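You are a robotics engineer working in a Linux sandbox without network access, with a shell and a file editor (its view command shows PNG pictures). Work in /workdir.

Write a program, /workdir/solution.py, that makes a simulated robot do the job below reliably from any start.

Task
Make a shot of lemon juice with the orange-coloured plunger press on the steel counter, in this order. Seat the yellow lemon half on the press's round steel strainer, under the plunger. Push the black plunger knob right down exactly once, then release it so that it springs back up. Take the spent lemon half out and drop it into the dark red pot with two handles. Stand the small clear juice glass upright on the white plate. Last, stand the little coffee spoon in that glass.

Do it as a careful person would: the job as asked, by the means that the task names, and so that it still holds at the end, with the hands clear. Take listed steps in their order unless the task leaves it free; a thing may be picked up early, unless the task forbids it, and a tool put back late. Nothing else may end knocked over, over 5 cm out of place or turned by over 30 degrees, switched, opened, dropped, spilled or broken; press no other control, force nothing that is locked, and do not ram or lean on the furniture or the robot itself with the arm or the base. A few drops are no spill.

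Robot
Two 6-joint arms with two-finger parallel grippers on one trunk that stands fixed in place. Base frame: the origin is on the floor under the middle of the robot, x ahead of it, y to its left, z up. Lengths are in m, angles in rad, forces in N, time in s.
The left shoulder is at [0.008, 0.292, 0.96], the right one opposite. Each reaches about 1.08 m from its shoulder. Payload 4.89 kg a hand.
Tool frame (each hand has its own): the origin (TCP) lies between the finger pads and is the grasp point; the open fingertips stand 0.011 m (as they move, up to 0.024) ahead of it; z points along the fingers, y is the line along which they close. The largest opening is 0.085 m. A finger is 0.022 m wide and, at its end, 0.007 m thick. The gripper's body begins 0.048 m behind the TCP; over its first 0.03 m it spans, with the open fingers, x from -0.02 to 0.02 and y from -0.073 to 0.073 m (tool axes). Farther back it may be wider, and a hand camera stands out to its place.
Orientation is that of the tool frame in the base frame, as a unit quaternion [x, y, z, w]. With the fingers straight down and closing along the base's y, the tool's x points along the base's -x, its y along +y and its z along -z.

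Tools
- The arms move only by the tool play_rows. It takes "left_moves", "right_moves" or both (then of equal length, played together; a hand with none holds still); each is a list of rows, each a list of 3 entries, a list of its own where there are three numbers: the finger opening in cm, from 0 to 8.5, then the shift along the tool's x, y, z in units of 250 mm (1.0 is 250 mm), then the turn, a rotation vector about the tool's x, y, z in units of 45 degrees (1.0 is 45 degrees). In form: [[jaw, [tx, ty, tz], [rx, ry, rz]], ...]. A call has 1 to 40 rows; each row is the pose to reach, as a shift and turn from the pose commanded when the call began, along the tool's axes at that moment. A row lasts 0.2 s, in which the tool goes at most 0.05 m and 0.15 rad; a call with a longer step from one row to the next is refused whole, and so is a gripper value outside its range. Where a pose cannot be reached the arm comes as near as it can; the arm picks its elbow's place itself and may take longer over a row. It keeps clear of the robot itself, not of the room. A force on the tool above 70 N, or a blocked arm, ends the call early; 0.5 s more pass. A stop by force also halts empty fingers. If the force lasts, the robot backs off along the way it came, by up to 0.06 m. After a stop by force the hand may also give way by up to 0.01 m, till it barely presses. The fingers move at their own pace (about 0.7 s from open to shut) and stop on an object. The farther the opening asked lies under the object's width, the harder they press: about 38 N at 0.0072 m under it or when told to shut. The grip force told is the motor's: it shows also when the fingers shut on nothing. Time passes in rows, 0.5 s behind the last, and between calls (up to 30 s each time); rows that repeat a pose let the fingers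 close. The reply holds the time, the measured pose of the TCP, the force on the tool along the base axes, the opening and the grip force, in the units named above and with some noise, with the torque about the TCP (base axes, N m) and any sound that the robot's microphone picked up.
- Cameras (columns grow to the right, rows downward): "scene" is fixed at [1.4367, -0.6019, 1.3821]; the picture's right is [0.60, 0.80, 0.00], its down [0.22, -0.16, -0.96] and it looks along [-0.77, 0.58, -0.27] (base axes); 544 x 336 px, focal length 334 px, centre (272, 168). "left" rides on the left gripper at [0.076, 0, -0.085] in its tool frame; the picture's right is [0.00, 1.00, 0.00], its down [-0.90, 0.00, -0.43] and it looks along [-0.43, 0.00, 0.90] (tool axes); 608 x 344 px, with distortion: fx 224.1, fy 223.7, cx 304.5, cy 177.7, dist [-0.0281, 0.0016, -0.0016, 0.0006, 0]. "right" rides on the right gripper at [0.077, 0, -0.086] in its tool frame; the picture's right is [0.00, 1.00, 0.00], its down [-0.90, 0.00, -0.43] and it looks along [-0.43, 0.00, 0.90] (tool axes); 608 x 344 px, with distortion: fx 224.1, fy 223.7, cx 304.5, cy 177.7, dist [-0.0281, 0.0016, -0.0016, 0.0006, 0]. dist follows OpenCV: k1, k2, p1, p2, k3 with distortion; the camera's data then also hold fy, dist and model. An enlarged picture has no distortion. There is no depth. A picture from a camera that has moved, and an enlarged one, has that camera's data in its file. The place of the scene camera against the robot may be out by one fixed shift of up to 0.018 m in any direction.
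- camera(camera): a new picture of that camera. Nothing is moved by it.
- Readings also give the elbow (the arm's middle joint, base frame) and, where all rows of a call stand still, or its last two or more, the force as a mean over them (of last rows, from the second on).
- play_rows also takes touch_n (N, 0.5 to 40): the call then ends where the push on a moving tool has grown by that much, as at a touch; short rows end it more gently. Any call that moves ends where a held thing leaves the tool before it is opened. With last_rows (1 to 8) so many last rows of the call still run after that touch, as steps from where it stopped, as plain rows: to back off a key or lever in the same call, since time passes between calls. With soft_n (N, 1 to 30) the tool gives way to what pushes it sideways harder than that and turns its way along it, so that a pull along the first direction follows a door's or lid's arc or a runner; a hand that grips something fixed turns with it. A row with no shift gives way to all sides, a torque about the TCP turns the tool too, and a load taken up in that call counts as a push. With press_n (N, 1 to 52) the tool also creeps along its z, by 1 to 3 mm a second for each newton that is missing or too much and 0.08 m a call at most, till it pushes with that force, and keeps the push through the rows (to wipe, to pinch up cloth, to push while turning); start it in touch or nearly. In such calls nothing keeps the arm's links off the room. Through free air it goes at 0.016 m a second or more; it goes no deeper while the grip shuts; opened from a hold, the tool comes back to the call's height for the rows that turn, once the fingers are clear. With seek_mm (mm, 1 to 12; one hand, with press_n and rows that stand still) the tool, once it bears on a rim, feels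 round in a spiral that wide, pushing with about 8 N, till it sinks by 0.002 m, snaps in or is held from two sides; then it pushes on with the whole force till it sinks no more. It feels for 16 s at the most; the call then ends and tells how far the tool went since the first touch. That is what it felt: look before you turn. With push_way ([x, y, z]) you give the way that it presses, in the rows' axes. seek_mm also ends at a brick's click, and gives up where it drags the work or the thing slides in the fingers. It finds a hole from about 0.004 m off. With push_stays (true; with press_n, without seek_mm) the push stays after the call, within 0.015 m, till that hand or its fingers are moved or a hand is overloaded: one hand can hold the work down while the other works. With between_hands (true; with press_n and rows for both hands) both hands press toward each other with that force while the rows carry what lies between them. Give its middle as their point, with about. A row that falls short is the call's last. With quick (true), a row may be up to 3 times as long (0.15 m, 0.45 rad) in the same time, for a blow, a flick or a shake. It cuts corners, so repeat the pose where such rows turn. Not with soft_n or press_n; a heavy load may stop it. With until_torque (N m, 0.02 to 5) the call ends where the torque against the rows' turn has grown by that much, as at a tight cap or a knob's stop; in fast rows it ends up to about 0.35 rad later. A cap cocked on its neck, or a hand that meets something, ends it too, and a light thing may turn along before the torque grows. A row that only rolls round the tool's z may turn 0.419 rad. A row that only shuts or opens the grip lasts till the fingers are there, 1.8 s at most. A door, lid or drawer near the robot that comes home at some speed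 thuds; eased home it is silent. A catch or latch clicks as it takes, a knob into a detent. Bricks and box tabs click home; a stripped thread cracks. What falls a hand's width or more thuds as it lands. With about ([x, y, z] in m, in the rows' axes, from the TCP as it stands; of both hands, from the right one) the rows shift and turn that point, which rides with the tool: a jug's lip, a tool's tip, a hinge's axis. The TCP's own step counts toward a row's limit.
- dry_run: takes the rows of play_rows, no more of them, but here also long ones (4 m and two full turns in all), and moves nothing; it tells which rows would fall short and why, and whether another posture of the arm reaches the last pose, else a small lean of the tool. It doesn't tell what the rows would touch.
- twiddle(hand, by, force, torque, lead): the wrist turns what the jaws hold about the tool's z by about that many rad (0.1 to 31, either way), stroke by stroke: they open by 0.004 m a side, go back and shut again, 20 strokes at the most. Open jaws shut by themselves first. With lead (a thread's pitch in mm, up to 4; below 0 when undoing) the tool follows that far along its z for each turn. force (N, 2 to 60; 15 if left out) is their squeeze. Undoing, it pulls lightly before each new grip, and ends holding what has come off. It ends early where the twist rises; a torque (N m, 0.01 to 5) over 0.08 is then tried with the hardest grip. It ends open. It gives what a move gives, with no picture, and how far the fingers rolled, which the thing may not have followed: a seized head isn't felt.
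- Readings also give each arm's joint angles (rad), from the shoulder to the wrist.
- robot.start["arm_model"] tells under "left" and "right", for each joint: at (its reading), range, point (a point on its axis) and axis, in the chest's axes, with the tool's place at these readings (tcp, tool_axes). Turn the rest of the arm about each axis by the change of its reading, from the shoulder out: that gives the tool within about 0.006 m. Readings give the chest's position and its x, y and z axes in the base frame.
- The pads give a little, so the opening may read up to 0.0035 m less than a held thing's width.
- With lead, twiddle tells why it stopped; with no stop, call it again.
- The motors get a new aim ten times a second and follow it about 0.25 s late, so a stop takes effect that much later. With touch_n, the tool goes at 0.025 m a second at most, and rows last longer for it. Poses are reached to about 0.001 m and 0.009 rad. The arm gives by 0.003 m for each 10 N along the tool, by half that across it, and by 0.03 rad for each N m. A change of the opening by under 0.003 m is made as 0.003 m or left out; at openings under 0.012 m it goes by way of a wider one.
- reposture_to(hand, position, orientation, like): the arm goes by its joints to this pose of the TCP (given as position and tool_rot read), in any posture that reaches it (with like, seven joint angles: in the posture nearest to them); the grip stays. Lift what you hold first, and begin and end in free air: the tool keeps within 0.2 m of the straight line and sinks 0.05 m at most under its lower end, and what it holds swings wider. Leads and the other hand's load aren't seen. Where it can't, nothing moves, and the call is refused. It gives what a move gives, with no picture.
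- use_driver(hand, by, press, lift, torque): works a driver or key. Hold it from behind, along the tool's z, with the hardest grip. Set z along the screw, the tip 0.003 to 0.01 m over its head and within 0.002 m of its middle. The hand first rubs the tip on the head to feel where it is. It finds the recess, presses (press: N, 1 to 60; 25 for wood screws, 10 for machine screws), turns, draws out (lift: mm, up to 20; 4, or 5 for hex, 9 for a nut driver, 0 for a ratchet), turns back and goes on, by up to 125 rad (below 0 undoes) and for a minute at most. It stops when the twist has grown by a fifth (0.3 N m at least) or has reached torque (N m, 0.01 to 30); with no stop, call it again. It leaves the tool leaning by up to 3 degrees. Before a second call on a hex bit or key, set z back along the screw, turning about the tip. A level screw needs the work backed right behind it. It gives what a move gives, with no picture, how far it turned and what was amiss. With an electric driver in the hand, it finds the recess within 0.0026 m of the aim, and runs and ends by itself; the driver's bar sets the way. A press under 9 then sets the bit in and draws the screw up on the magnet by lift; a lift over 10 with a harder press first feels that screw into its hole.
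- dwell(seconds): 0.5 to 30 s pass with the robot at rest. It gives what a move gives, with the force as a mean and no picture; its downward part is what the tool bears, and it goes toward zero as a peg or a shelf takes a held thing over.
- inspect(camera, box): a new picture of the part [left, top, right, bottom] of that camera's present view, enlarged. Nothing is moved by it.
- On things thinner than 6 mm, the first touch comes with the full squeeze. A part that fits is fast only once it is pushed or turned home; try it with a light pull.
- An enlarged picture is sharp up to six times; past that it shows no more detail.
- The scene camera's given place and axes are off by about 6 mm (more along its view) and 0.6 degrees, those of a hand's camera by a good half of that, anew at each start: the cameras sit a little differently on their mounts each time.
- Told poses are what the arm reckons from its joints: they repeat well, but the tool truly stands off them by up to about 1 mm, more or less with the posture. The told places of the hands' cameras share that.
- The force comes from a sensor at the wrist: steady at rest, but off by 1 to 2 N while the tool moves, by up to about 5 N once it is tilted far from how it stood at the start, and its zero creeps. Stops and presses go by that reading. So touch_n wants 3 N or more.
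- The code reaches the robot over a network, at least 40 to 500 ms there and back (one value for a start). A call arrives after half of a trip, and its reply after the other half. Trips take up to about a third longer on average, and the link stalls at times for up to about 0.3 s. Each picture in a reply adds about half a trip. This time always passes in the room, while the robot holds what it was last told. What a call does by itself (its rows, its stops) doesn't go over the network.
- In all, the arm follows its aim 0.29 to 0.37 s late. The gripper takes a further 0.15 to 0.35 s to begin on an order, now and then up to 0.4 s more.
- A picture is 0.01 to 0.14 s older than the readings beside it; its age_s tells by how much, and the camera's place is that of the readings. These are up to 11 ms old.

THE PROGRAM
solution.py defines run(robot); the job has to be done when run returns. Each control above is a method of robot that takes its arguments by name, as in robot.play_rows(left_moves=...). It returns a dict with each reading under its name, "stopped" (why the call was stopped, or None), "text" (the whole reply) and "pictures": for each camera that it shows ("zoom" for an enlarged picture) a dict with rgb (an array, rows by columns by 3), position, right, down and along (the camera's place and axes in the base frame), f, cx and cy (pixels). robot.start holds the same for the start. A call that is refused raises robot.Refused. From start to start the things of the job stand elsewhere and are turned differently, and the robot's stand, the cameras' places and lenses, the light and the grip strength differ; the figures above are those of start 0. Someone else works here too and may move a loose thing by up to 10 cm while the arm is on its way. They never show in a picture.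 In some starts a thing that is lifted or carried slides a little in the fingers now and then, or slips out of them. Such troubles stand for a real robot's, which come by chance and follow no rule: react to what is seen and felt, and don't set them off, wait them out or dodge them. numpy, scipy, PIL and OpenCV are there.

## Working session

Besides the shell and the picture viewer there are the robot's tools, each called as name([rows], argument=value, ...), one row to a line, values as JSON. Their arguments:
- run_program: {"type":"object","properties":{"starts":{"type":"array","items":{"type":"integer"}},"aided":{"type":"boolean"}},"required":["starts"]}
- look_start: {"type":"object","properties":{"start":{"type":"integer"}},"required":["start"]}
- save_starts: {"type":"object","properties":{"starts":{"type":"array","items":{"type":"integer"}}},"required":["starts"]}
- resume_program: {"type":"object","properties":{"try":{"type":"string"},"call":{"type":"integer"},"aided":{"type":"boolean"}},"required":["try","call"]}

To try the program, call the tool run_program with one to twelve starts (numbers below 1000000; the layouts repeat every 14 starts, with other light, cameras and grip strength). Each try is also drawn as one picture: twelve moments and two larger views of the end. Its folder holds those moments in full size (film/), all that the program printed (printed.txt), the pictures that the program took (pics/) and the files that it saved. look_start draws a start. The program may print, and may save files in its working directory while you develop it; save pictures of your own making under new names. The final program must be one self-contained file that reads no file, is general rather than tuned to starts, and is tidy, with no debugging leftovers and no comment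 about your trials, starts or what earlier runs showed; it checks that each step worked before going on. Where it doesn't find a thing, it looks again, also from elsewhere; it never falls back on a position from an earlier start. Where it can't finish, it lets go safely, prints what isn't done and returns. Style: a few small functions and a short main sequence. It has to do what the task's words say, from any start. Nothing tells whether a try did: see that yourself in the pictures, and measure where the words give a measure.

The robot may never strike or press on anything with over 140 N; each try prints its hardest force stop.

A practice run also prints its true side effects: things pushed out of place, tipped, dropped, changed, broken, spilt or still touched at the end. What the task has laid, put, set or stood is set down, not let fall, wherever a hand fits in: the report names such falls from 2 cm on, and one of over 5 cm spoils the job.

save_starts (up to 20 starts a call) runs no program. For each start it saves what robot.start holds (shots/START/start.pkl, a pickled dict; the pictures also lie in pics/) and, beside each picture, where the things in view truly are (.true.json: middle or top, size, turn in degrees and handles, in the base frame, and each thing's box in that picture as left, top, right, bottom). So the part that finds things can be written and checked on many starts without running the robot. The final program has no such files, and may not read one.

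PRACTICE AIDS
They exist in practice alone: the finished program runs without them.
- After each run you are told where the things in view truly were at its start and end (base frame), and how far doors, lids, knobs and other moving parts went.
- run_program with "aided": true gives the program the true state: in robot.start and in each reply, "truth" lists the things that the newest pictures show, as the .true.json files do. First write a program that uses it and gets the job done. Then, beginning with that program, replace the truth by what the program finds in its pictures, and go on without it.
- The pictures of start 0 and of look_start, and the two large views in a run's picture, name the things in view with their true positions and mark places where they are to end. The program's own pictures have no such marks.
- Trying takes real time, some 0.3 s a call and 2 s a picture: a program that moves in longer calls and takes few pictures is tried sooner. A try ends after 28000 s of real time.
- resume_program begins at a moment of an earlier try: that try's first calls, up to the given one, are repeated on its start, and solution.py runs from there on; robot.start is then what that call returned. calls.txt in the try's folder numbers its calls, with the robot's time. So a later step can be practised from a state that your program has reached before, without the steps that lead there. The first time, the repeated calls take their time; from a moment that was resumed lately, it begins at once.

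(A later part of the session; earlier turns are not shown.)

```bash
cd /workdir; cat build.sh; wc -l dev/p*.py; cat dev/p1_motion.py
```

```text
#!/bin/bash
# build.sh final | dev | hybrid
cd /workdir
cat dev/p1_motion.py dev/p2_see.py dev/p3_steps.py > solution.py
[ "$1" != final ] && cat dev/p4_dev.py >> solution.py
[ "$1" = hybrid ] && echo "HYBRID = True" >> solution.py
python -m py_compile solution.py && wc -l solution.py
  299 dev/p1_motion.py
   64 dev/p2_aided.py
  232 dev/p2_see.py
  452 dev/p3_steps.py
  106 dev/p4_dev.py
   21 dev/plans_test.py
 1174 total
"""Make a shot of lemon juice with the plunger press and serve it on the plate with a spoon."""
from contextlib import suppress
from itertools import product

import cv2
import numpy as np
from scipy import ndimage
from scipy.spatial.transform import Rotation as Rot

UP = np.array([0.0, 0.0, 1.0])
AHEAD = np.array([1.0, 0.0, 0.0])
DEG = np.pi / 180

# Heights and sizes of the things, in metres.
COUNTER = 0.88
BASE_TOP, BASE_R, POST = COUNTER + 0.012, 0.087, 0.0965 * AHEAD
GRATE, STRAINER_R = COUNTER + 0.154, 0.058
KNOB_TOP, STROKE = COUNTER + 0.415, 0.086
PLATE_FLOOR, PLATE_RIM, PLATE_R = COUNTER + 0.009, COUNTER + 0.028, 0.107
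POT_RIM, POT_R = COUNTER + 0.12, 0.1
LEMON_R, LEMON_H, SPENT_LEMON_H = 0.029, 0.027, 0.018
GLASS_FOOT_R, GLASS_R, GLASS_TAPER, GLASS_FLOOR = 0.027, 0.033, 0.06, 0.011
SPOON_END, SPOON_TIP = -0.0995, 0.0195                                    # from the middle of the bowl
SPOON_SHAPE = np.array([[-99.5, -95.5, -36, -21, -18, -12, -3, 10, 19.5],  # places along the spoon
                        [2, 5.5, 2.2, 2.2, 5.5, 10.5, 12.7, 9.5, 1],       # half the width
                        [2, 2, 10, 6, 6.5, 7, 8, 9, 10]]) / 1000           # height as it lies

# The right arm; the left one is its mirror image.
SHOULDER = np.array([0.06, -0.42, 0.96])
UPPER_ARM, FOREARM, WRIST_OFFSET, WRIST_LINK, HAND = 0.425, 0.392, 0.134, 0.1, 0.242
JOINT_LOW = np.array([-2.9, -1.6, 0.25, -1.1, 0.3, -3.02])
JOINT_HIGH = np.array([2.9, 1.9, 2.7, 4.7, 2.47, 3.02])
OPEN = 0.085
EYE = np.array([0.077, 0, -0.0866])
EYE_AXES = np.array([[0, 1, 0], [-0.9025, 0, -0.4307], [-0.4307, 0, 0.9025]])
FRAME, FOCAL, FINGERS_BOX = np.array([608, 344]), 224, [124, 140, 484, 344]
AZIMUTHS = np.arange(-70, 71, 10) * DEG


class Trouble(Exception):
    """A step did not work."""


# ---------------------------------------------------------------- geometry

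def heading(angle):
    return np.stack([np.cos(angle), np.sin(angle), 0 * angle], axis=-1)


def bearing(vector):
    return np.arctan2(vector[1], vector[0])


def at(point, z):
    return np.array([point[0], point[1], z])


def apart(a, b):
    return np.hypot(a[0] - b[0], a[1] - b[1])


def grid(*ranges):
    return np.array(list(product(*[np.linspace(*r) for r in ranges])))


def aim(azimuth, pitch, camera=1):
    """Tool axes for fingers that close level; the camera is above them (1) or below (-1)."""
    z = heading(azimuth) * np.cos(pitch) - UP * np.sin(pitch)
    x = camera * (heading(azimuth) * np.sin(pitch) + UP * np.cos(pitch))
    return np.column_stack([x, np.cross(z, x), z])


def moved(pose, by):
    return pose[0] + by, pose[1]


def route(poses, step, turn):
    """Closely spaced poses along the straight ways between the given ones, without the first."""
    way = []
    for (p0, R0), (p1, R1) in zip(poses, poses[1:]):
        spin = Rot.from_matrix(R0.T @ R1).as_rotvec()
        n = int(np.ceil(max(1, np.linalg.norm(p1 - p0) / step, np.linalg.norm(spin) / turn)))
        way += [(p0 + (p1 - p0) * t, R0 @ Rot.from_rotvec(spin * t).as_matrix()) for t in np.arange(1, n + 1) / n]
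    return way


def tip_reach(opening):
    """How far the fingertips stand ahead of the TCP."""
    return 0.011 + 0.013 * np.sqrt(max(0.0, 1 - (opening / OPEN) ** 2))


# ---------------------------------------------------------------- one arm

class Arm:
    """An arm and its camera. Its wrist hangs under the hand or, flipped, stands over it."""

    def __init__(self, robot, side):
        self.robot, self.side, self.jaw = robot, side, OPEN
        self.mirror = np.array([1, 1 if side == 'right' else -1, 1])
        self.eye_shift, self.eye_turn, self.eye_trust = np.zeros(3), np.eye(3), 0.0
        self.carried = []
        self.read(robot.start)

    def read(self, reply):
        self.p = np.array(reply[self.side + '_position'])
        self.R = Rot.from_quat(reply[self.side + '_tool_rot']).as_matrix()
        self.q = np.delete(reply[self.side + '_joint angles'], 2)
        self.flipped = bool(self.q[4] < 0)
        self.force = np.array(reply[self.side + '_contact_force'])
        self.width, self.squeeze = reply[self.side + '_gripper_width'], reply[self.side + '_grasp_force']
        return reply

    def forward(self, q):
        """The tool's place and axes, and points along the forearm and wrist."""
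        out, inward = heading(q[0]), heading(q[0] + np.pi / 2)
        elbow = SHOULDER + UPPER_ARM * (np.sin(q[1]) * out + np.cos(q[1]) * UP)
        end = elbow + FOREARM * (np.sin(q[1] + q[2]) * out + np.cos(q[1] + q[2]) * UP)
        slope = q[3] - q[1] - q[2]
        link = np.cos(slope) * out + np.sin(slope) * UP
        z = np.sin(q[4]) * np.cross(inward, link) + np.cos(q[4]) * inward
        x = -link * np.cos(q[5]) - np.cross(z, link) * np.sin(q[5])
        wrist = end + WRIST_OFFSET * inward
        bones = np.vstack([np.linspace(elbow, end, 8), np.linspace(end - 0.02 * inward, wrist, 4),
                           np.linspace(wrist - 0.025 * link, wrist + WRIST_LINK * link, 4)]) * self.mirror
        x, z = x * self.mirror, z * self.mirror
        return bones[-1] + HAND * z, np.column_stack([x, np.cross(z, x), z]), bones

    def inverse(self, pose, flipped):
        """Joint angles for a pose with the elbow up, or None."""
        x, z = pose[1][:, 0] * self.mirror, pose[1][:, 2] * self.mirror
        centre = pose[0] * self.mirror - HAND * z - SHOULDER
        swing = bearing(centre) - np.arcsin(min(1, WRIST_OFFSET / np.hypot(*centre[:2])))
        out = heading(swing)
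        slope = np.arctan2(z @ out, -z[2]) - np.pi * flipped
        link = np.cos(slope) * out + np.sin(slope) * UP
        far, high = (centre - WRIST_LINK * link) @ out, centre[2] - WRIST_LINK * link[2]
        stretch = (far ** 2 + high ** 2 - UPPER_ARM ** 2 - FOREARM ** 2) / (2 * UPPER_ARM * FOREARM)
        bend = np.arccos(np.clip(stretch, -1, 1))
        lean = np.arctan2(far, high) - np.arctan2(FOREARM * np.sin(bend), UPPER_ARM + FOREARM * np.cos(bend))
        q = np.array([swing, lean, bend, slope + lean + bend, np.arccos(z @ heading(swing + np.pi / 2)),
                      np.arctan2(-x @ np.cross(z, link), -x @ link)])
        return q * [1, 1, 1, 1, 1 - 2 * flipped, 1] if np.all((q > JOINT_LOW) & (q < JOINT_HIGH)) else None

    def swing(self, *stations):
        """Poses along the way by the joints through the given joint angles."""
        poses, stations = [(self.p, self.R)], [self.q, *stations]
        for a, b in zip(stations, stations[1:]):
            n = int(np.ceil(max(1, np.linalg.norm((b - a)[:3]) / 0.04, np.linalg.norm(b - a) / 0.11)))
            poses += [self.forward(q)[:2] for q in np.linspace(a, b, n + 1)[1:]]
        return route(poses, 0.048, 0.145)

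    def rows(self, poses, **options):
        moves = [[float(100 * self.jaw), (self.R.T @ (p - self.p) / 0.25).tolist(),
                  (Rot.from_matrix(self.R.T @ R).as_rotvec() / (45 * DEG)).tolist()] for p, R in poses]
        reply = self.read(self.robot.play_rows(**{self.side + '_moves': moves}, **options))
        reached = np.argmin([np.linalg.norm(p - self.p) for p, _ in poses])
        self.carried = self.carried + poses[:reached + 1] if self.holds() else []
        return reply

    def play(self, poses, **options):
        """Run through closely spaced poses; tells whether a touch ended the move."""
        for first in range(0, len(poses), 22):
            reply = self.rows(poses[first:first + 22], **options)
            if reply['stopped'] and 'as much as was asked' in reply['stopped']:
                return True
            if reply['stopped']:
                raise Trouble(reply['stopped'].split(';')[0])
            if 'out of reach' in reply['text'] and np.linalg.norm(self.p - poses[first:first + 22][-1][0]) > 0.008:
                raise Trouble('a pose is out of reach')
        return False

    def go(self, *poses, step=0.035, **options):
        return self.play(route([(self.p, self.R), *poses], step, 0.13), **options)

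    def shift(self, by, **options):
        return self.go((self.p + by, self.R), **options)

    def creep(self, *poses, slack=0.0, step=0.005):
        """Go slowly where nothing should be met, or only within slack of the end."""
        if self.go(*poses, step=step, touch_n=6) and np.linalg.norm(self.p - poses[-1][0]) > slack:
            raise Trouble('something is in the way')

    def grip(self, jaw):
        self.jaw = jaw
        self.rows([(self.p, self.R)] * 4)

    def holds(self, narrowest=0.002):
        return self.squeeze > 4 and self.width > narrowest

    def prepare(self, jaw):
        """Set the opening for the next move, unless something is held."""
        self.jaw = self.jaw if self.holds() else jaw

    def rest(self, flipped, azimuth=None):
        """The parking pose in front of the counter, with the camera on it."""
        if flipped:
            return np.array([0.5, -0.35, 1.3]) * self.mirror, aim(15 * DEG * self.mirror[1], 20 * DEG)
        return np.array([0.47, -0.4, 1.3]) * self.mirror, aim(azimuth or 20 * DEG * self.mirror[1], 56 * DEG, -1)

    def is_parked(self):
        return np.linalg.norm(self.p - self.rest(self.flipped)[0]) < 0.01

    def flip(self):
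        """Change the wrist's posture between the two parking poses."""
        self.go(self.rest(self.flipped))
        p, R = self.rest(not self.flipped)
        self.read(self.robot.reposture_to(hand=self.side, position=p.tolist(), orientation=Rot.from_matrix(R).as_quat().tolist(),
                                          like=np.insert(self.inverse((p, R), not self.flipped), 2, 0).tolist()))

    def zoom(self, box):
        return self.robot.inspect(camera=self.side, box=np.ravel(box).astype(int).tolist())['pictures']['zoom']

    def picture(self, spot, reach=0.13):
        """A picture of what stands round the spot, enlarged if that is far away; a parked hand first turns toward it."""
        toward = np.clip(bearing(spot[:3] - self.p), -50 * DEG, 50 * DEG)
        if self.is_parked() and not self.flipped and abs(toward - bearing(self.R[:, 2])) > 10 * DEG:
            self.go(self.rest(False, toward))
        *across, depth = EYE_AXES @ (self.R.T @ (spot[:3] + 0.04 * UP - self.p) - EYE)
        half = FRAME * np.clip(FOCAL * 1.3 * reach / max(depth, 0.01) / FRAME[1], 0.1, 0.5)
        middle = np.clip(FRAME / 2 + FOCAL * np.array(across) / max(depth, 0.01), half, FRAME - half)
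        return Picture(self.zoom([middle - half, middle + half]), self.eye_turn @ (EYE + self.eye_shift), EYE_AXES @ self.eye_turn.T)

    def calibrate(self):
        """Learn from the open fingers where the camera sits; the clearest picture counts."""
        if self.width > OPEN - 0.001:
            trust, shift = camera_shift(Picture(self.zoom(FINGERS_BOX), EYE, EYE_AXES))
            if trust > self.eye_trust:
                self.eye_trust, self.eye_shift = trust, shift

    def align(self, seen, known):
        """Learn how the camera is turned from a far place that it saw beside where that is known to be."""
        turn, _ = Rot.align_vectors(self.R.T @ (known - self.p), self.R.T @ (seen - self.p))
        self.eye_turn = turn.as_matrix() @ self.eye_turn


# ---------------------------------------------------------------- keeping clear

def hand_outline(opening):
    """Points on the fingers, the gripper's body, its connector box and the camera, in the tool frame."""
    tip, half = tip_reach(opening), opening / 2
    finger = np.vstack([grid((-0.011, 0.011, 2), (half, half + 0.008, 2), (tip, tip - 0.038, 4)),
                        grid((-0.015, 0.015, 2), (half, half + 0.032, 3), (tip - 0.05, tip - 0.05, 1))])
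    body = grid((-0.02, 0.02, 2), (-0.073, 0.073, 9), (-0.048, -0.095, 4))
    barrel = [0.0385 * heading(a) + z * UP for a in np.arange(16) * np.pi / 8 for z in (-0.106, -0.13, -0.16, -0.2)]
    box = grid((-0.055, -0.037, 2), (-0.018, 0.018, 2), (-0.084, -0.122, 3))
    camera = [(x, y, z) for y in (-0.015, 0, 0.015) for x, z in (
        (0.1, -0.108), (0.076, -0.119), (0.066, -0.097), (0.079, -0.091), (0.092, -0.085), (0.05, -0.111))]
    return np.vstack([finger, finger * [1, -1, 1], body, barrel, box, camera])


WHOLE_HAND = hand_outline(OPEN)
WITHOUT_FINGERS = WHOLE_HAND[WHOLE_HAND[:, 2] < -0.045]


def distance(points, places):
    """How far each point is from the counter and from what stands on or over it."""
    x, y, z = (points - COUNTER * UP).T
    if 'press' not in places:
        return z

    def radius(centre):
        return np.hypot(x - centre[0], y - centre[1])

    def corner(a, b):
        return np.hypot(np.maximum(a, 0), np.maximum(b, 0)) + np.minimum(np.maximum(a, b), 0)

    def cylinder(centre, r, bottom, top):
        return corner(radius(centre) - r, np.maximum(z - top, bottom - z))

    press = places['press']
    counter = corner(press[0] - 0.245 - x, z - 0.035 * (y < press[1] - 0.56))
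    shelf = corner(press[0] - 0.02 - x, np.maximum(0.53 - z, press[1] + 0.18 - y))
    pumps = corner(press[0] + 0.17 - x, np.maximum(z - 0.3, y - press[1] + 0.15))
    funnel = np.maximum(cylinder(press, STRAINER_R, 0.118, 0.16), 0.574 * (radius(press) - 0.007) - 0.819 * (z - 0.118))
    cup = np.maximum(cylinder(press, 0.043, 0.245, 0.272), 0.7 * (radius(press) - 0.043 + z - 0.252))
    gaps = [counter, shelf, pumps, funnel, cup, cylinder(press, BASE_R, -1, 0.017), cylinder(press + POST, 0.015, -1, 0.305),
            cylinder(press, 0.02, 0.27, 0.305), cylinder(press, 0.008, 0.27, 0.4), cylinder(press, 0.03, 0.395, 0.415)]
    if 'pot' in places:
        gaps += [corner(np.abs(radius(places['pot']) - POT_R + 0.003) - 0.003, z - 0.12),
                 corner(np.abs(radius(places['pot']) - 0.122) - 0.023, np.abs(z - 0.083) - 0.013)]
    for name, r, top in (('plate', 0.11, 0.028), ('lemon', LEMON_R, 0.036), ('glass', GLASS_R, 0.112)):
        if name in places:
            gaps.append(cylinder(places[name], r, -1, top))
    return np.min(gaps, axis=0)


def risk(arm, flipped, poses, places, outline):
    """Grows as the hand or the arm comes near things along the poses; endless where the arm cannot follow them."""
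    angles = [arm.inverse(pose, flipped) for pose in poses]
    if any(q is None for q in angles) or np.abs(np.diff(angles, axis=0)).max(initial=0) > 2:
        return np.inf
    hand = distance(np.vstack([p + outline @ R.T for p, R in poses]), places).reshape(len(poses), -1).min(axis=1)
    links = distance(np.vstack([arm.forward(q)[2] for q in angles]), places).reshape(len(poses), -1).min(axis=1) - 0.055
    return np.inf if min(hand.min(), links.min()) < -0.005 else np.sum(np.exp(-hand / 0.007) + np.exp(-links / 0.012))


def drawn_in(q):
    """The same heading and hand, with the arm folded back from the counter."""
    return np.array([q[0], -0.15, 1.95, max(JOINT_LOW[3], q[3] - q[1] - q[2] + 1.8), q[4], q[5]])
```

```bash
cd /workdir; cat dev/p3_steps.py
```

```text
# ---------------------------------------------------------------- both arms and what they know

class Cell:
    def __init__(self, robot):
        self.robot, self.places, self.pushed = robot, {}, False
        self.arms = Arm(robot, 'right'), Arm(robot, 'left')

    def other(self, arm):
        return self.arms[arm is self.arms[0]]

    def best(self, way, choices, outline, flips=(False,), but=None, dislike=lambda *choice: 0):
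        """The arm, posture and choice whose way, a list of poses, has the least risk and strain."""
        places = {name: place for name, place in self.places.items() if name != but}
        plans = []
        for arm, flipped, choice in product([arm for arm in self.arms if arm.holds()] or self.arms, flips, choices):
            poses = way(*choice)
            angles = [arm.inverse(pose, flipped) for pose in poses]
            if all(q is not None for q in angles):
                _, _, bend, _, turn, roll = np.abs(angles).T
                cost = np.mean(0.3 * (turn - np.pi / 2) ** 2 + 0.3 / bend + 0.01 * roll) + 0.2 * flipped
                cost += risk(arm, flipped, poses[:1] + route(poses, 0.04, 0.3), places, outline) + dislike(*choice)
                plans.append((cost, arm, flipped, choice))
        cost, *plan = min(plans, key=lambda plan: plan[0], default=[np.inf])
        if cost == np.inf:
            raise Trouble('there is no clear way to reach it')
        return plan

    def travel(self, arm, pose):
        """Go through free air by the joints, drawing the arm in if the direct way is not clear."""
        goal = arm.inverse(pose, arm.flipped)
        if goal is None:
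            raise Trouble('a pose is out of reach')
        ways = [arm.swing(*stations, goal) for stations in (
            [], [drawn_in(goal)], [drawn_in(arm.q)], [drawn_in(arm.q), drawn_in(goal)])]
        costs = [0.01 * len(way) + risk(arm, arm.flipped, way[1:-1] or way, self.places, hand_outline(arm.jaw)) for way in ways]
        if min(costs) == np.inf:
            raise Trouble('the way is not clear')
        arm.play(ways[np.argmin(costs)])
        arm.go(pose)

    def park(self, arm, flipped=False):
        """Stand in front of the counter with the camera on it."""
        arm.prepare(OPEN)
        if not arm.is_parked():
            self.travel(arm, arm.rest(arm.flipped))
        if arm.flipped != flipped:
            arm.flip()

    def bring(self, arm, flipped, pose, jaw=OPEN):
        self.park(self.other(arm))
        if arm.flipped != flipped:
            self.park(arm, flipped)
        arm.prepare(jaw)
        self.travel(arm, pose)
        arm.calibrate()

    def watcher(self, spot):
        """The arm on the spot's side, parked."""
        arm = self.arms[int(spot[1] > 0.05)]
        self.park(arm)
        return arm

    def view(self, spot, elevation, away):
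        """Point a camera at the spot from close by; returns that arm."""
        def way(azimuth, camera):
            R = aim(azimuth, elevation - camera * 15 * DEG, camera)
            return [(spot[:3] - away * aim(azimuth, elevation)[:, 2] - R @ EYE, R)]

        choices = list(product((0, -20 * DEG, 20 * DEG), (-1, 1)))
        arm, flipped, choice = self.best(way, choices, WHOLE_HAND, dislike=lambda _, camera: camera < 0)
        self.bring(arm, flipped, way(*choice)[0])
        return arm

    def sees(self, name, views, reach=0.13):
        """Look for a thing in each view, an arm and a spot, and note the best match; from afar only a clear change counts."""
        finds = [(*FINDERS[name](arm.picture(spot, reach), spot[:3], reach, self.places), arm) for arm, spot in views]
        score, place, arm = max(finds, key=lambda find: find[0])
        sight, change = place[:3] - arm.p, (place - self.places.get(name, 0))[:3]
        if score > 1 and not (arm.is_parked() and np.linalg.norm(np.cross(sight, change)) < 0.015 * np.linalg.norm(sight)
                              and abs(change[2]) < 0.05):
            self.places[name] = place
        return score > 1

    def look(self, name, arm, needed=True):
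        """Find a thing anew with this arm's camera or else the other's; tells how far it is from its last place."""
        before = self.places[name]
        if not any(self.sees(name, [(eyes, before)]) for eyes in (arm, self.other(arm))) and needed:
            raise Trouble(f'the {name} is not where it was')
        return apart(self.places[name], before)

    def search(self, name):
        """Find a thing near its last place, else anywhere on the counter, else from closer by."""
        known = [self.places[name]] if name in self.places else []
        middle = at(self.places.get('press', 0.9 * AHEAD) - 0.05 * AHEAD, COUNTER)
        spots = [middle + [0, y, 0] for y in (-0.55, -0.25, 0.05, 0.35)]
        if known and self.sees(name, ((self.watcher(spot), spot) for spot in known)):
            return
        if self.sees(name, ((self.watcher(spot), spot) for spot in spots), 0.2):
            return
        likely = [self.places[home] for thing, home in (('lemon', 'pot'), ('glass', 'press')) if thing == name]
        for spot, (elevation, away) in product(known + likely + spots[::-1], ((70 * DEG, 0.4), (35 * DEG, 0.3))):
            with suppress(Trouble):
                if self.sees(name, [(self.view(spot, elevation, away), spot)], 0.2):
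                    return
        raise Trouble(f'the {name} cannot be found')

    def reach(self, name, way, choices, outline, **preferences):
        """Go to the first pose of the best way and look from there, until the thing lies as the way expects."""
        for _ in range(3):
            arm, flipped, choice = self.best(way, choices, outline, but=name, **preferences)
            self.bring(arm, flipped, way(*choice)[0])
            if self.look(name, arm) < 0.015:
                return arm, choice
            self.look('plate', self.other(arm), needed=False)
        raise Trouble(f'the {name} does not stay in one place')

    def hover(self, arm, pose, name, eyes, step):
        """Carry what is held to a pose that depends on where a thing is, until a new look finds the thing unmoved."""
        for _ in range(3):
            arm.go(pose(), step=step)
            if self.look(name, eyes, needed=False) < 0.015:
                break
        arm.go(pose(), step=step)

    def let_go(self):
        """Take whatever is held back to where it was picked up, open the hands, back away and park."""
        for arm in self.arms:
            if arm.holds():
                arm.go(*arm.carried[::-1], step=0.02)
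            if arm.p[0] > 0.52:
                arm.grip(OPEN)
                arm.shift(0.01 * UP - 0.1 * arm.R[:, 2], step=0.005, touch_n=10)
            self.park(arm)


# ---------------------------------------------------------------- handling the glass

def glass_path(start, end, press):
    """Places of the glass's foot: it passes under the funnel from the front, between the bolts, and over the plate's rim."""
    high, sliding = PLATE_RIM + 0.025, at(press, BASE_TOP + 0.002)

    def exit_from(place):
        if apart(place, press) < 0.06:
            return [at(place, sliding[2]), sliding - 0.055 * AHEAD, at(press - 0.115 * AHEAD, high)]
        between = heading(bearing(place - press)) - AHEAD
        return [at(place, high), at(press + 0.14 * heading(bearing(between)), high)]

    if max(apart(start, press), apart(end, press)) < 0.06:
        return [start, at(start, sliding[2]), at(end, sliding[2]), end]
    return [start, *exit_from(start), *exit_from(end)[::-1], end]


def carry_glass(cell, goal, height):
    """Take the glass by its sides and stand it on the middle of the press's base or of the plate."""
    def way(azimuth, pitch, turn):
        feet = glass_path(cell.places['glass'], at(cell.places[goal], height), cell.places['press'])
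        turns = [0] * (len(feet) - 2) + [turn] * 2
        poses = [(foot + 0.066 * UP - 0.008 * heading(azimuth + t), aim(azimuth + t, pitch)) for foot, t in zip(feet, turns)]
        return [moved(poses[0], -0.11 * heading(azimuth)), *poses, moved(poses[-1], 0.005 * UP - 0.08 * heading(azimuth + turn))]

    turns = (0,) if goal == 'press' else (0, -25 * DEG, 25 * DEG)
    choices = list(product(AZIMUTHS, (8 * DEG, 15 * DEG, 28 * DEG), turns))
    arm, choice = cell.reach('glass', way, choices, WHOLE_HAND, flips=(True, False))
    ready, grasp, *_ = way(*choice)
    arm.go(moved(grasp, 0.5 * (ready[0] - grasp[0])))
    if cell.look('glass', arm) > 0.02:
        raise Trouble('the glass has been moved')
    _, grasp, *path, _, _ = way(*choice)
    arm.creep(grasp, slack=0.006)
    arm.grip(0.04)
    if not arm.holds(0.052):
        raise Trouble('the glass is not in the fingers')
    width = arm.width

    def risen(pose):
        """The tapered glass spreads the fingers if it slides down in them; the hand rises by as much."""
        return moved(pose, (arm.width - width > 0.0008) * (arm.width - width) / (2 * GLASS_TAPER) * UP)

    arm.creep(*path[:3])
    for pose in route(path[2:], 0.08, 1):
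        arm.go(risen(pose), step=0.012)
    if goal == 'plate':
        cell.hover(arm, lambda: risen(way(*choice)[-3]), 'plate', cell.other(arm), 0.01)
    stand, away = way(*choice)[-2:]
    if not arm.go(moved(stand, -0.008 * UP), step=0.002, touch_n=4) or arm.p[2] > risen(stand)[0][2] + 0.013:
        raise Trouble(f'the glass does not come to stand on the {goal}')
    arm.grip(OPEN)
    cell.places['glass'] = at(cell.places[goal], height)
    arm.go(away, step=0.015)
    cell.look('glass', arm)


# ---------------------------------------------------------------- handling the lemon

def lemon_poses(place, azimuth):
    """Poses before, over and at a lemon; the fingertips' low corners pinch it at its cut edge."""
    on_strainer = place[2] > GRATE - 0.01
    R, ahead = aim(azimuth, (31 if on_strainer else 37) * DEG), heading(azimuth)
    pinch = place + 0.002 * ahead + (0.002 if on_strainer else 0.001) * UP - R @ [-0.011, 0, tip_reach(2 * LEMON_R)], R
    if on_strainer:
        return [moved(pinch, 0.016 * UP - 0.115 * ahead), moved(pinch, 0.016 * UP - 0.004 * ahead), pinch]
    return [moved(pinch, 0.08 * UP - 0.04 * ahead), moved(pinch, 0.035 * UP), pinch]


def take_lemon(cell, ends):
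    """Pick the lemon up so that the hand can go on to one of the ends; returns the arm and the end's azimuth."""
    def way(azimuth, last):
        before, over, pinch = lemon_poses(cell.places['lemon'], azimuth)
        end = ends(last)
        return [before, over, pinch, over, before, (at(before[0], max(before[0][2], end[0][0][2])), before[1]), *end]

    def under_fingers(azimuth, _):
        tips = cell.places['lemon'] + grid((-0.012, 0.004, 2), (-0.046, 0.046, 2), (0, 0, 1)) @ Rot.from_rotvec(-azimuth * UP).as_matrix()
        return 100 * max(0, ground(tips, cell.places)[:, 2].max() - cell.places['lemon'][2] - 0.003)

    choices = [(first, last) for first, last in product(AZIMUTHS, AZIMUTHS) if abs(first - last) < 65 * DEG]
    arm, choice = cell.reach('lemon', way, choices, WITHOUT_FINGERS, dislike=under_fingers)
    before, over, pinch, _, _, raised, *_ = way(*choice)
    arm.jaw = 0.074
    arm.go(moved(over, 0.4 * (before[0] - over[0])), step=0.015)
    arm.creep(over)
    if arm.go(pinch, step=0.003, touch_n=3) and arm.p[2] > pinch[0][2] + 0.001:
        arm.shift(0.002 * UP)
        arm.grip(0.062)
        arm.go(pinch, step=0.002, touch_n=3)
    for jaw in (0.02, 0.02) if cell.pushed else (0.046, 0.042, 0.038):
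        arm.grip(jaw)
        if arm.squeeze > 17:
            break
    if not arm.holds(0.025):
        raise Trouble('the lemon is not in the fingers')
    arm.go(over, step=0.006)
    arm.go(before, raised, step=0.02)
    return arm, choice[1]


# ---------------------------------------------------------------- handling the plunger and the spoon

def bear_down(cell, arm):
    """Push the knob down as hard as the wrist allows, easing sideways with it; returns how far it went."""
    free = arm.force
    if not arm.shift(-0.04 * UP, step=0.003, touch_n=3):
        raise Trouble('the knob was not met')
    top, cell.pushed = arm.p[2], True
    arm.shift(-0.058 * UP, step=0.008)
    for _ in range(20):
        if np.linalg.norm(arm.force) > 63.5 or top - arm.p[2] > STROKE:
            break
        arm.shift(0.0003 * (arm.force - free) * [1, 1, 0] - min(0.008, (67 - arm.force[2]) / 2500) * UP, step=0.002)
    arm.read(cell.robot.dwell(seconds=1.5))
    return top - arm.p[2]


def take_spoon(cell):
    """Pinch the end of the handle from above; returns the arm and, in its tool frame, the spoon's tip and direction."""
    def way(camera):
        along = heading(cell.places['spoon'][3])
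        end = ground(cell.places['spoon'][:3] + (SPOON_END + 0.013) * along, cell.places)
        shoulder = SHOULDER * [1, -np.sign(end[1]), 1]
        outward, lean = heading(bearing(end - shoulder)), np.clip((apart(end, shoulder) - 0.87) / 0.22, 0, 0.5)
        R = Rot.from_rotvec(lean * np.cross(outward, UP)).as_matrix() @ aim(bearing(along), 90 * DEG, camera)
        pinch = end - tip_reach(0.025) * R[:, 2] + 0.012 * np.sin(lean) * UP, R
        return [moved(pinch, 0.06 * UP - 0.025 * outward), pinch, moved(pinch, 0.14 * UP - 0.2 * lean * outward)]

    arm, choice = cell.reach('spoon', way, [(1,), (-1,)], WITHOUT_FINGERS)
    ready, pinch, raised = way(*choice)
    arm.jaw = 0.025
    arm.go(moved(pinch, 0.025 * UP), step=0.012)
    arm.creep(moved(pinch, 0.006 * UP), slack=0.01)
    arm.go(moved(pinch, -0.004 * UP), step=0.001, touch_n=3)
    arm.shift(0.001 * UP)
    arm.grip(0.0)
    if not arm.holds():
        raise Trouble('the spoon is not in the fingers')
    spoon, along = cell.places['spoon'][:3], heading(cell.places['spoon'][3])
    tip, along = arm.R.T @ (spoon + SPOON_TIP * along + 0.005 * UP - arm.p), arm.R.T @ along
    arm.go(ready, raised, step=0.015)
    return arm, tip, along


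# ---------------------------------------------------------------- the steps

def find_the_press(cell):
    for arm in cell.arms:
        cell.park(arm)
        arm.calibrate()
    for name in ('press', 'plate', 'pot'):
        cell.search(name)
    close = cell.view(cell.places['press'], 45 * DEG, 0.3)
    cell.look('press', close)
    press = cell.places['press']
    cell.sees('glass', [(close, press)])
    cell.park(close)
    for arm in cell.arms:
        score, seen = find_press(arm.picture(press), press, 0.04, cell.places)
        if score > 1:
            arm.align(seen, press)


def put_the_glass_under_the_spout(cell):
    cell.search('glass')
    if apart(cell.places['glass'], cell.places['press']) > 0.014:
        carry_glass(cell, 'press', BASE_TOP)
    if apart(cell.places['glass'], cell.places['press']) > 0.014:
        raise Trouble('the glass stands beside the spout')


def lemon_is_seated(cell):
    return np.linalg.norm(cell.places['lemon'] - at(cell.places['press'], GRATE)) < 0.011


def seat_the_lemon(cell):
    def ends(azimuth):
        return lemon_poses(at(cell.places['press'], GRATE), azimuth)

    cell.search('lemon')
    if lemon_is_seated(cell):
        return
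    arm, azimuth = take_lemon(cell, ends)
    before, over, seat = ends(azimuth)
    arm.go(before, moved(over, 0.4 * (before[0] - over[0])), step=0.025)
    arm.creep(over)
    arm.go(seat, step=0.0015, touch_n=3)
    arm.grip(0.074)
    cell.places['lemon'] = at(cell.places['press'], GRATE)
    arm.go(moved(over, 0.15 * (before[0] - over[0])), before, step=0.015)
    cell.look('lemon', arm)
    if not lemon_is_seated(cell):
        raise Trouble('the lemon does not lie on the middle of the strainer')


def push_the_plunger_once(cell):
    def way(azimuth, pitch):
        R = aim(azimuth, pitch, -1)
        over = at(cell.places['press'], KNOB_TOP + 0.025) - R @ [0.011, 0, tip_reach(0)], R
        return [moved(over, -0.1 * heading(azimuth)), over, moved(over, -0.13 * UP)]

    if cell.pushed:
        return
    put_the_glass_under_the_spout(cell)
    seat_the_lemon(cell)
    arm, flipped, choice = cell.best(way, list(product(AZIMUTHS, (15 * DEG, 25 * DEG))), WITHOUT_FINGERS)
    ready, over, _ = way(*choice)
    cell.bring(arm, flipped, ready, 0.0)
    arm.go(over)
    try:
        if max(cell.look(name, cell.other(arm)) for name in ('lemon', 'glass')) > 0.015:
            raise Trouble('the lemon or the glass has been moved')
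        bear_down(cell, arm)
    finally:
        arm.shift(0.6 * (over[0][2] - arm.p[2]) * UP, step=0.01)
        arm.go(over, ready, step=0.015)


def see_the_juice_and_the_plunger_up(cell):
    """The lemon shows again only if the plunger's cup has risen off it."""
    cell.search('glass')
    if not any(has_juice(arm.picture(cell.places['glass']), cell.places['glass']) for arm in cell.arms):
        raise Trouble('there is no juice in the glass')
    cell.search('lemon')


def drop_the_lemon_into_the_pot(cell):
    def ends(azimuth):
        inside = at(cell.places['pot'], COUNTER + 0.062) + 0.03 * heading(azimuth), aim(azimuth, 65 * DEG)
        return [moved(inside, 0.125 * UP - 0.01 * heading(azimuth)), inside]

    cell.search('lemon')
    if apart(cell.places['lemon'], cell.places['pot']) > POT_R:
        arm, azimuth = take_lemon(cell, ends)
        cell.hover(arm, lambda: ends(azimuth)[0], 'pot', arm, 0.025)
        above, inside = ends(azimuth)
        arm.creep(inside, slack=0.05)
        arm.grip(0.074)
        cell.places['lemon'] = cell.places['pot']
        arm.go(above, step=0.025)
        cell.look('lemon', arm)
        cell.look('pot', arm)
    if apart(cell.places['lemon'], cell.places['pot']) > POT_R:
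        raise Trouble('the lemon is not in the pot')
    del cell.places['lemon']


def stand_the_glass_on_the_plate(cell):
    cell.search('glass')
    if apart(cell.places['glass'], cell.places['plate']) > 0.035:
        carry_glass(cell, 'plate', PLATE_FLOOR)
    if apart(cell.places['glass'], cell.places['plate']) > 0.035:
        raise Trouble('the glass does not stand on the plate')


def spoon_is_in(cell):
    glass = cell.places['glass']
    return np.mean([handle_shows(arm.picture(glass), glass) for arm in cell.arms]) > 0.45


def stand_the_spoon_in_the_glass(cell):
    def way(azimuth):
        R = aim(azimuth, np.arcsin(along[2]) + 17 * DEG, -np.sign(along[0]))
        stand = cell.places['glass'] + GLASS_FLOOR * UP - 0.008 * heading(azimuth) - R @ tip, R
        over = moved(stand, 0.135 * UP + 0.006 * heading(azimuth))
        return [over, moved(over, -0.04 * UP), stand, moved(stand, 0.04 * UP - 0.08 * heading(azimuth))]

    stand_the_glass_on_the_plate(cell)
    if 'spoon' in cell.places and spoon_is_in(cell):
        return
    cell.search('spoon')
    arm, tip, along = take_spoon(cell)
    _, flipped, (azimuth,) = cell.best(way, [(azimuth,) for azimuth in AZIMUTHS], WITHOUT_FINGERS)
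    cell.bring(arm, flipped, way(azimuth)[0])
    cell.hover(arm, lambda: way(azimuth)[0], 'glass', cell.other(arm), 0.02)
    _, mouth, stand, away = way(azimuth)
    arm.go(mouth, step=0.015)
    arm.go(moved(stand, -0.003 * UP), step=0.003, touch_n=3)
    if arm.p[2] > stand[0][2] + 0.015:
        raise Trouble('the spoon does not go into the glass')
    arm.grip(0.025)
    arm.go(away, step=0.015)
    cell.park(arm)
    if not spoon_is_in(cell):
        raise Trouble('the spoon does not stand in the glass')


def attempt(cell, step):
    """Try a step a few times, each time from the parking places and with a new look at what stands in the way."""
    for _ in range(5):
        try:
            cell.let_go()
            if step is not find_the_press:
                cell.search('plate')
                cell.search('pot')
            step(cell)
            for arm in cell.arms:
                cell.park(arm)
            return True
        except (Trouble, cell.robot.Refused) as trouble:
            print(f"{step.__name__.replace('_', ' ')}: {trouble}")
    return False


def run(robot):
    cell = Cell(robot)
    steps = [find_the_press, put_the_glass_under_the_spout, seat_the_lemon, push_the_plunger_once, see_the_juice_and_the_plunger_up,
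             drop_the_lemon_into_the_pot, stand_the_glass_on_the_plate, stand_the_spoon_in_the_glass]
    while steps and attempt(cell, steps[0]):
        steps.pop(0)
    for step in steps:
        print('Not done:', step.__name__.replace('_', ' '))
    with suppress(Trouble, robot.Refused):
        cell.let_go()
```

```bash
cd /workdir; cat dev/p2_see.py
```

```text
# ---------------------------------------------------------------- pictures

AROUND = heading(np.arange(48) * np.pi / 24)


class Picture:
    """A white-balanced picture from a hand's camera, whose mount in the tool frame is given."""

    def __init__(self, data, eye, eye_axes):
        self.R = np.column_stack([data['right'], data['down'], data['along']]) @ EYE_AXES
        self.p = data['position'] - self.R @ EYE
        self.eye, self.axes = self.p + self.R @ eye, eye_axes @ self.R.T
        self.f, self.centre = data['f'], complex(data['cx'] - 0.5, data['cy'] - 0.5)
        rgb = data['rgb'].astype(np.float32)
        low, high = rgb.min(axis=2), rgb.max(axis=2)
        grey = np.median(rgb[(low > 0.55 * high) & (high < 235)], axis=0)
        self.light = np.log(rgb.mean(axis=2) + 10)
        self.rgb = cv2.GaussianBlur(rgb * grey.mean() / grey, (0, 0), 0.8)
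        self.hue, self.saturation, _ = cv2.split(cv2.cvtColor(self.rgb, cv2.COLOR_RGB2HSV))

    def pixels(self, points):
        """Where points appear, as column + i row."""
        right, down, depth = np.moveaxis((points - self.eye) @ self.axes.T, -1, 0)
        return self.centre + self.f * (right + 1j * down) / np.maximum(depth, 0.01)

    def pixel_size(self, point):
        return np.linalg.norm(point - self.eye) / self.f

    def sample(self, image, points):
        pixels = self.pixels(points)
        return ndimage.map_coordinates(image, [pixels.imag, pixels.real], order=1, cval=np.nan)

    def tint(self, hue, spread):
        off = (self.hue - hue + 180) % 360 - 180
        return np.exp(-(off / spread) ** 4) * ramp(self.saturation, 0.22, 0.5)

    def outline(self, profile, places, margin):
        """Points just inside and just outside the outline of a round thing (radii and heights) at each place."""
        r, z = np.array(profile).T
        away = (places - self.eye)[:, None]
        ring = np.argmax(((away * AROUND).sum(axis=2, keepdims=True) + r) / (-away[..., 2:] - z), axis=2)
        return [places[:, None] + (r[ring, None] + out) * AROUND + z[ring, None] * UP for out in (-margin, margin)]

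    def along_lines(self, edges, lines):
        """How well the edges follow each piece of the given lines, from -1 to 1."""
        unturn = np.exp(-2j * np.angle(np.diff(self.pixels(lines), axis=-1)))
        return np.nan_to_num(-np.real(self.sample(edges, (lines[..., 1:, :] + lines[..., :-1, :]) / 2) * unturn))


def ramp(values, low, high):
    return np.nan_to_num(np.clip((values - low) / (high - low), 0, 1))


def edge_map(image, blur, contrast):
    """Twice the direction of the slope at each pixel, as a complex number that nears size 1 at a clear edge."""
    slope = blur * (ndimage.gaussian_filter(image, blur, order=(0, 1)) + 1j * ndimage.gaussian_filter(image, blur, order=(1, 0)))
    faint = contrast + 2 * np.percentile(np.abs(slope), 30)
    return ndimage.gaussian_filter(slope ** 2, blur) / (ndimage.gaussian_filter(np.abs(slope) ** 2, blur) + faint ** 2)


def camera_shift(picture):
    """How clearly the edges of the open fingers show, and how far they put the camera from its told place."""
    pad = np.array([[(11, 50, 8), (11, 50, -25)], [(11, 44, 8), (11, 44, -25)], [(8, 43, 10.5), (-6, 43, 10.5)],
                    [(-11, 43, 5), (-11, 43, -25)], [(11, 45, 10.5), (11, 49, 10.5)], [(11, 45, -27), (11, 49, -27)]]) / 1000
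    lines = np.linspace(*np.vstack([pad, pad * [1, -1, 1]]).swapaxes(0, 1), 6, axis=1)
    shift = np.zeros(3)
    for step, count in ((0.0015, 9), (0.0005, 6), (0.00015, 4)):
        edges = edge_map(picture.light, max(0.8, 0.6 * step / picture.pixel_size(picture.p)), 0.1)
        shifts = shift + grid(*[(-step * count, step * count, 2 * count + 1)] * 3)
        seen = picture.p + (lines - shifts[:, None, None]) @ picture.R.T
        scores = np.maximum(picture.along_lines(edges, seen), 0).mean(axis=(1, 2))
        shift = shifts[np.argmax(scores)]
    return scores.max(), shift


# ---------------------------------------------------------------- finding things
# A finder searches round a spot and gives a score, over 1 for a good match, and the place of the thing's foot.

def ground(points, places):
    """The points, brought down on the counter, the plate or the press's base."""
    z = np.full(points.shape[:-1], COUNTER)
    for name, radii, heights in (('plate', (0.07, PLATE_R), (PLATE_FLOOR, PLATE_RIM)), ('press', (0, BASE_R), (BASE_TOP, BASE_TOP))):
        if name in places:
            z = np.maximum(z, np.interp(np.linalg.norm((points - places[name])[..., :2], axis=-1), radii, heights, right=0))
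    return np.concatenate([points[..., :2], z[..., None]], axis=-1)


def scan(rate, spot, reach, first_step, places=None):
    """The best rated place within reach of a spot, at its height or else on the ground, in ever finer steps."""
    for step in (first_step, 0.002, 0.0007):
        span = (-reach, reach, int(2 * reach / step) + 1)
        spots = spot + grid(span, span, (0, 0, 1))
        spots = spots if places is None else ground(spots, places)
        scores = rate(spots, step)
        spot, reach = spots[np.argmax(scores)], 2 * step
    return scores.max(), spot


def round_thing(picture, image, profile, compare, least_margin=0.002):
    """Rates places by comparing the image just inside and outside a round thing's outline."""
    def rate(spots, step):
        margin = max(least_margin, step, 2.5 * picture.pixel_size(spots.mean(axis=0)))
        return compare(*[picture.sample(image, points) for points in picture.outline(profile, spots, margin)]).mean(axis=1)
    return rate


def stands_out(inside, outside):
    return ramp(inside - outside, 0, 1)


def find_press(picture, spot, reach, places):
    orange = picture.tint(27, 12)
    score, base = scan(round_thing(picture, orange, [(BASE_R, -0.006), (BASE_R - 0.005, 0)], stands_out), at(spot, BASE_TOP), reach, 0.006)
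    post = np.nan_to_num(picture.sample(picture.tint(24, 14), np.linspace(base + POST, base + POST + 0.09 * UP)))
    return score * (0.5 + 0.5 * post.mean()) / 0.36, base


def find_plate(picture, spot, reach, places):
    def brighter(inside, outside):
        return ramp(inside - outside, 0, 0.35) * ramp(inside, 4.5, 5.0)

    white = picture.light - 2 * np.maximum(picture.saturation - 0.2, 0)
    score, place = scan(round_thing(picture, white, [(PLATE_R, PLATE_RIM - COUNTER)], brighter, 0.005), at(spot, COUNTER), reach, 0.006)
    return score / 0.5, place


def find_pot(picture, spot, reach, places):
    def bluer(inside, outside):
        return ramp(inside - outside, 0, 0.12) * ramp(inside, 0, 0.05)

    red, _, blue = cv2.split(picture.rgb)
    rate = round_thing(picture, (blue - red) / (blue + red + 20), [(POT_R - 0.005, POT_RIM - COUNTER)], bluer, 0.007)
    score, place = scan(rate, at(spot, COUNTER), reach, 0.006)
    return score / 0.4, place


def find_lemon(picture, spot, reach, places):
    finds = []
    for height in (LEMON_H, SPENT_LEMON_H):
        dome = [(LEMON_R * np.cos(a), height * np.sin(a)) for a in np.linspace(0, 1.4, 8)]
        rate = round_thing(picture, picture.tint(52, 15), dome, stands_out)
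        finds.append(scan(rate, spot, reach, 0.005, places))
        if apart(spot, places['press']) < reach + STRAINER_R:
            finds.append(scan(rate, at(places['press'], GRATE), 0.03, 0.005))
    score, place = max(finds, key=lambda find: find[0])
    return score / 0.35, place


def find_glass(picture, spot, reach, places):
    """The clear glass shows only as thin lines along its sides and foot, so far from the spot it has to show more clearly."""
    edges = edge_map(picture.light, max(0.9, 0.0006 / picture.pixel_size(spot)), 0.002)
    heights = np.linspace(0.004, 0.09, 16)[:, None]

    def rate(spots, step):
        toward = (picture.eye - spots).T
        flank = np.arccos(np.minimum(1, (GLASS_FOOT_R + GLASS_TAPER * toward[2]) / np.hypot(*toward[:2])))
        flanks = heading(bearing(toward)[:, None] + flank[:, None] * [-1, 1])[:, :, None]
        front = heading(bearing(toward)[:, None] + flank[:, None] * np.linspace(-1, 1, 13))

        def sides(out):
            return picture.along_lines(edges, spots[:, None, None] + flanks * (GLASS_FOOT_R + GLASS_TAPER * heights + out) + heights * UP)

        def foot(out, up):
            return picture.along_lines(edges, spots[:, None] + front * (GLASS_FOOT_R + out) + up * UP).mean(axis=1)

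        walls = ((sides(0) + sides(-0.0025)) / 2 - 0.8 * np.maximum(sides(0.004), 0)).mean(axis=2)
        doubt = 0.2 * ramp(apart(spots.T, spot), 0.05, 0.07) + (apart(spots.T, places['press'] + POST) < 0.04)
        return (walls.min(axis=1) + walls.mean(axis=1)) / 2 + 0.2 * (foot(-0.001, 0.001) + foot(-0.004, 0.005) - foot(0.005, 0)) - doubt

    score, place = scan(rate, spot, reach, 0.002, places)
    return score / 0.3, place


def spoon_sides(poses):
    """The two sides of a lying spoon, for each place of its bowl and heading."""
    along = np.linspace(SPOON_END, SPOON_TIP, 31)
    width, height = [np.interp(along, SPOON_SHAPE[0], values) for values in SPOON_SHAPE[1:]]
    flat = (along + [[1j], [-1j]] * width) * np.exp(1j * poses[..., 3, None, None])
    return poses[..., None, None, :3] + np.stack([flat.real, flat.imag, height + 0 * flat.real], axis=-1)


def find_spoon(picture, spot, reach, places):
    """The bowl glitters alone on calm steel; the outline then gives its place, which ends with the heading from the handle."""
    edges, bold = [edge_map(picture.light, max(0.8, 0.0007 / picture.pixel_size(spot)), contrast) for contrast in (0.01, 0.05)]
    busy = np.abs(bold)

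    def rings(image, centres, *radii):
        return np.nan_to_num(picture.sample(image, centres[..., None, :3] + 0.007 * UP + np.vstack([r * AROUND[::2] for r in radii])))

    def match(bowl):
        pose = np.r_[bowl, 0]
        for far, turn, turns in ((0.006, np.pi, 121), (0.003, 0.07, 9), (0.0009, 0.012, 5)):
            poses = pose + grid((-far, far, 7), (-far, far, 7), (0, 0, 1), (-turn, turn, turns))
            pose = poses[picture.along_lines(edges, spoon_sides(poses)).mean(axis=(1, 2)).argmax()]
        handle, rim = [part.mean(axis=1).min() for part in np.split(picture.along_lines(edges, spoon_sides(pose)), [20], axis=1)]
        inner, light = [rings(image, pose, *np.linspace(0.002, 0.01, 5)) for image in (bold, picture.light)]
        glitter = 2 * (np.abs(inner).mean() - abs(inner.mean())) + ramp(light.max(), 5, 5.5)
        beyond = picture.sample(busy, pose[:3] + 0.007 * UP + 0.032 * heading(pose[3] + np.linspace(-2.4, 2.4, 100)))
        return rim + 0.6 * handle + glitter - 0.5 * np.nan_to_num(beyond, nan=1).max(), pose

    span = (-reach, reach, int(reach / 0.002))
    spots = ground(spot + grid(span, span, (0, 0, 1)), places)
    alone = (rings(busy, spots, 0.005, 0.01).mean(axis=1) - 2 * rings(busy, spots, 0.032).mean(axis=1)
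             - 2 * np.maximum(rings(picture.saturation, spots, 0.01).mean(axis=1) - 0.15, 0))
    finds = []
    for _ in range(6):
        score, pose = match(spots[alone.argmax()])
        finds.append(((score + alone.max()) / 2.15, pose))
        alone[np.linalg.norm(spots - spots[alone.argmax()], axis=1) < 0.025] = -1
    return max(finds, key=lambda find: find[0])


FINDERS = dict(press=find_press, plate=find_plate, pot=find_pot, lemon=find_lemon, glass=find_glass, spoon=find_spoon)


def has_juice(picture, glass):
    """Juice is a yellower disc than the base round the glass."""
    hue = (picture.hue + 180) % 360
    inside, beside = [picture.sample(hue, glass + r * AROUND + z * UP) for r, z in ((0.012, 0.016), (0.045, 0))]
    return np.nanmedian(inside) - np.nanmedian(beside) > 4


def handle_shows(picture, glass):
    """How clearly a line, from 0 to 1, runs up between the glass's sides."""
    edges = edge_map(picture.light, max(0.9, 0.001 / picture.pixel_size(glass)), 0.03)
    across = heading(bearing(glass - picture.eye) + np.pi / 2)
    low, high = grid((-0.015, 0.015, 31), (-0.04, 0.04, 61)).T[..., None]
    lines = np.linspace(glass + low * across + 0.035 * UP, glass + high * across + 0.1 * UP, 16, axis=1)
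    inside = np.abs((lines[:, 1:] - glass) @ across) < 0.021
    return np.max((picture.along_lines(edges, lines) * inside).sum(axis=1) / np.maximum(inside.sum(axis=1), 10))
```

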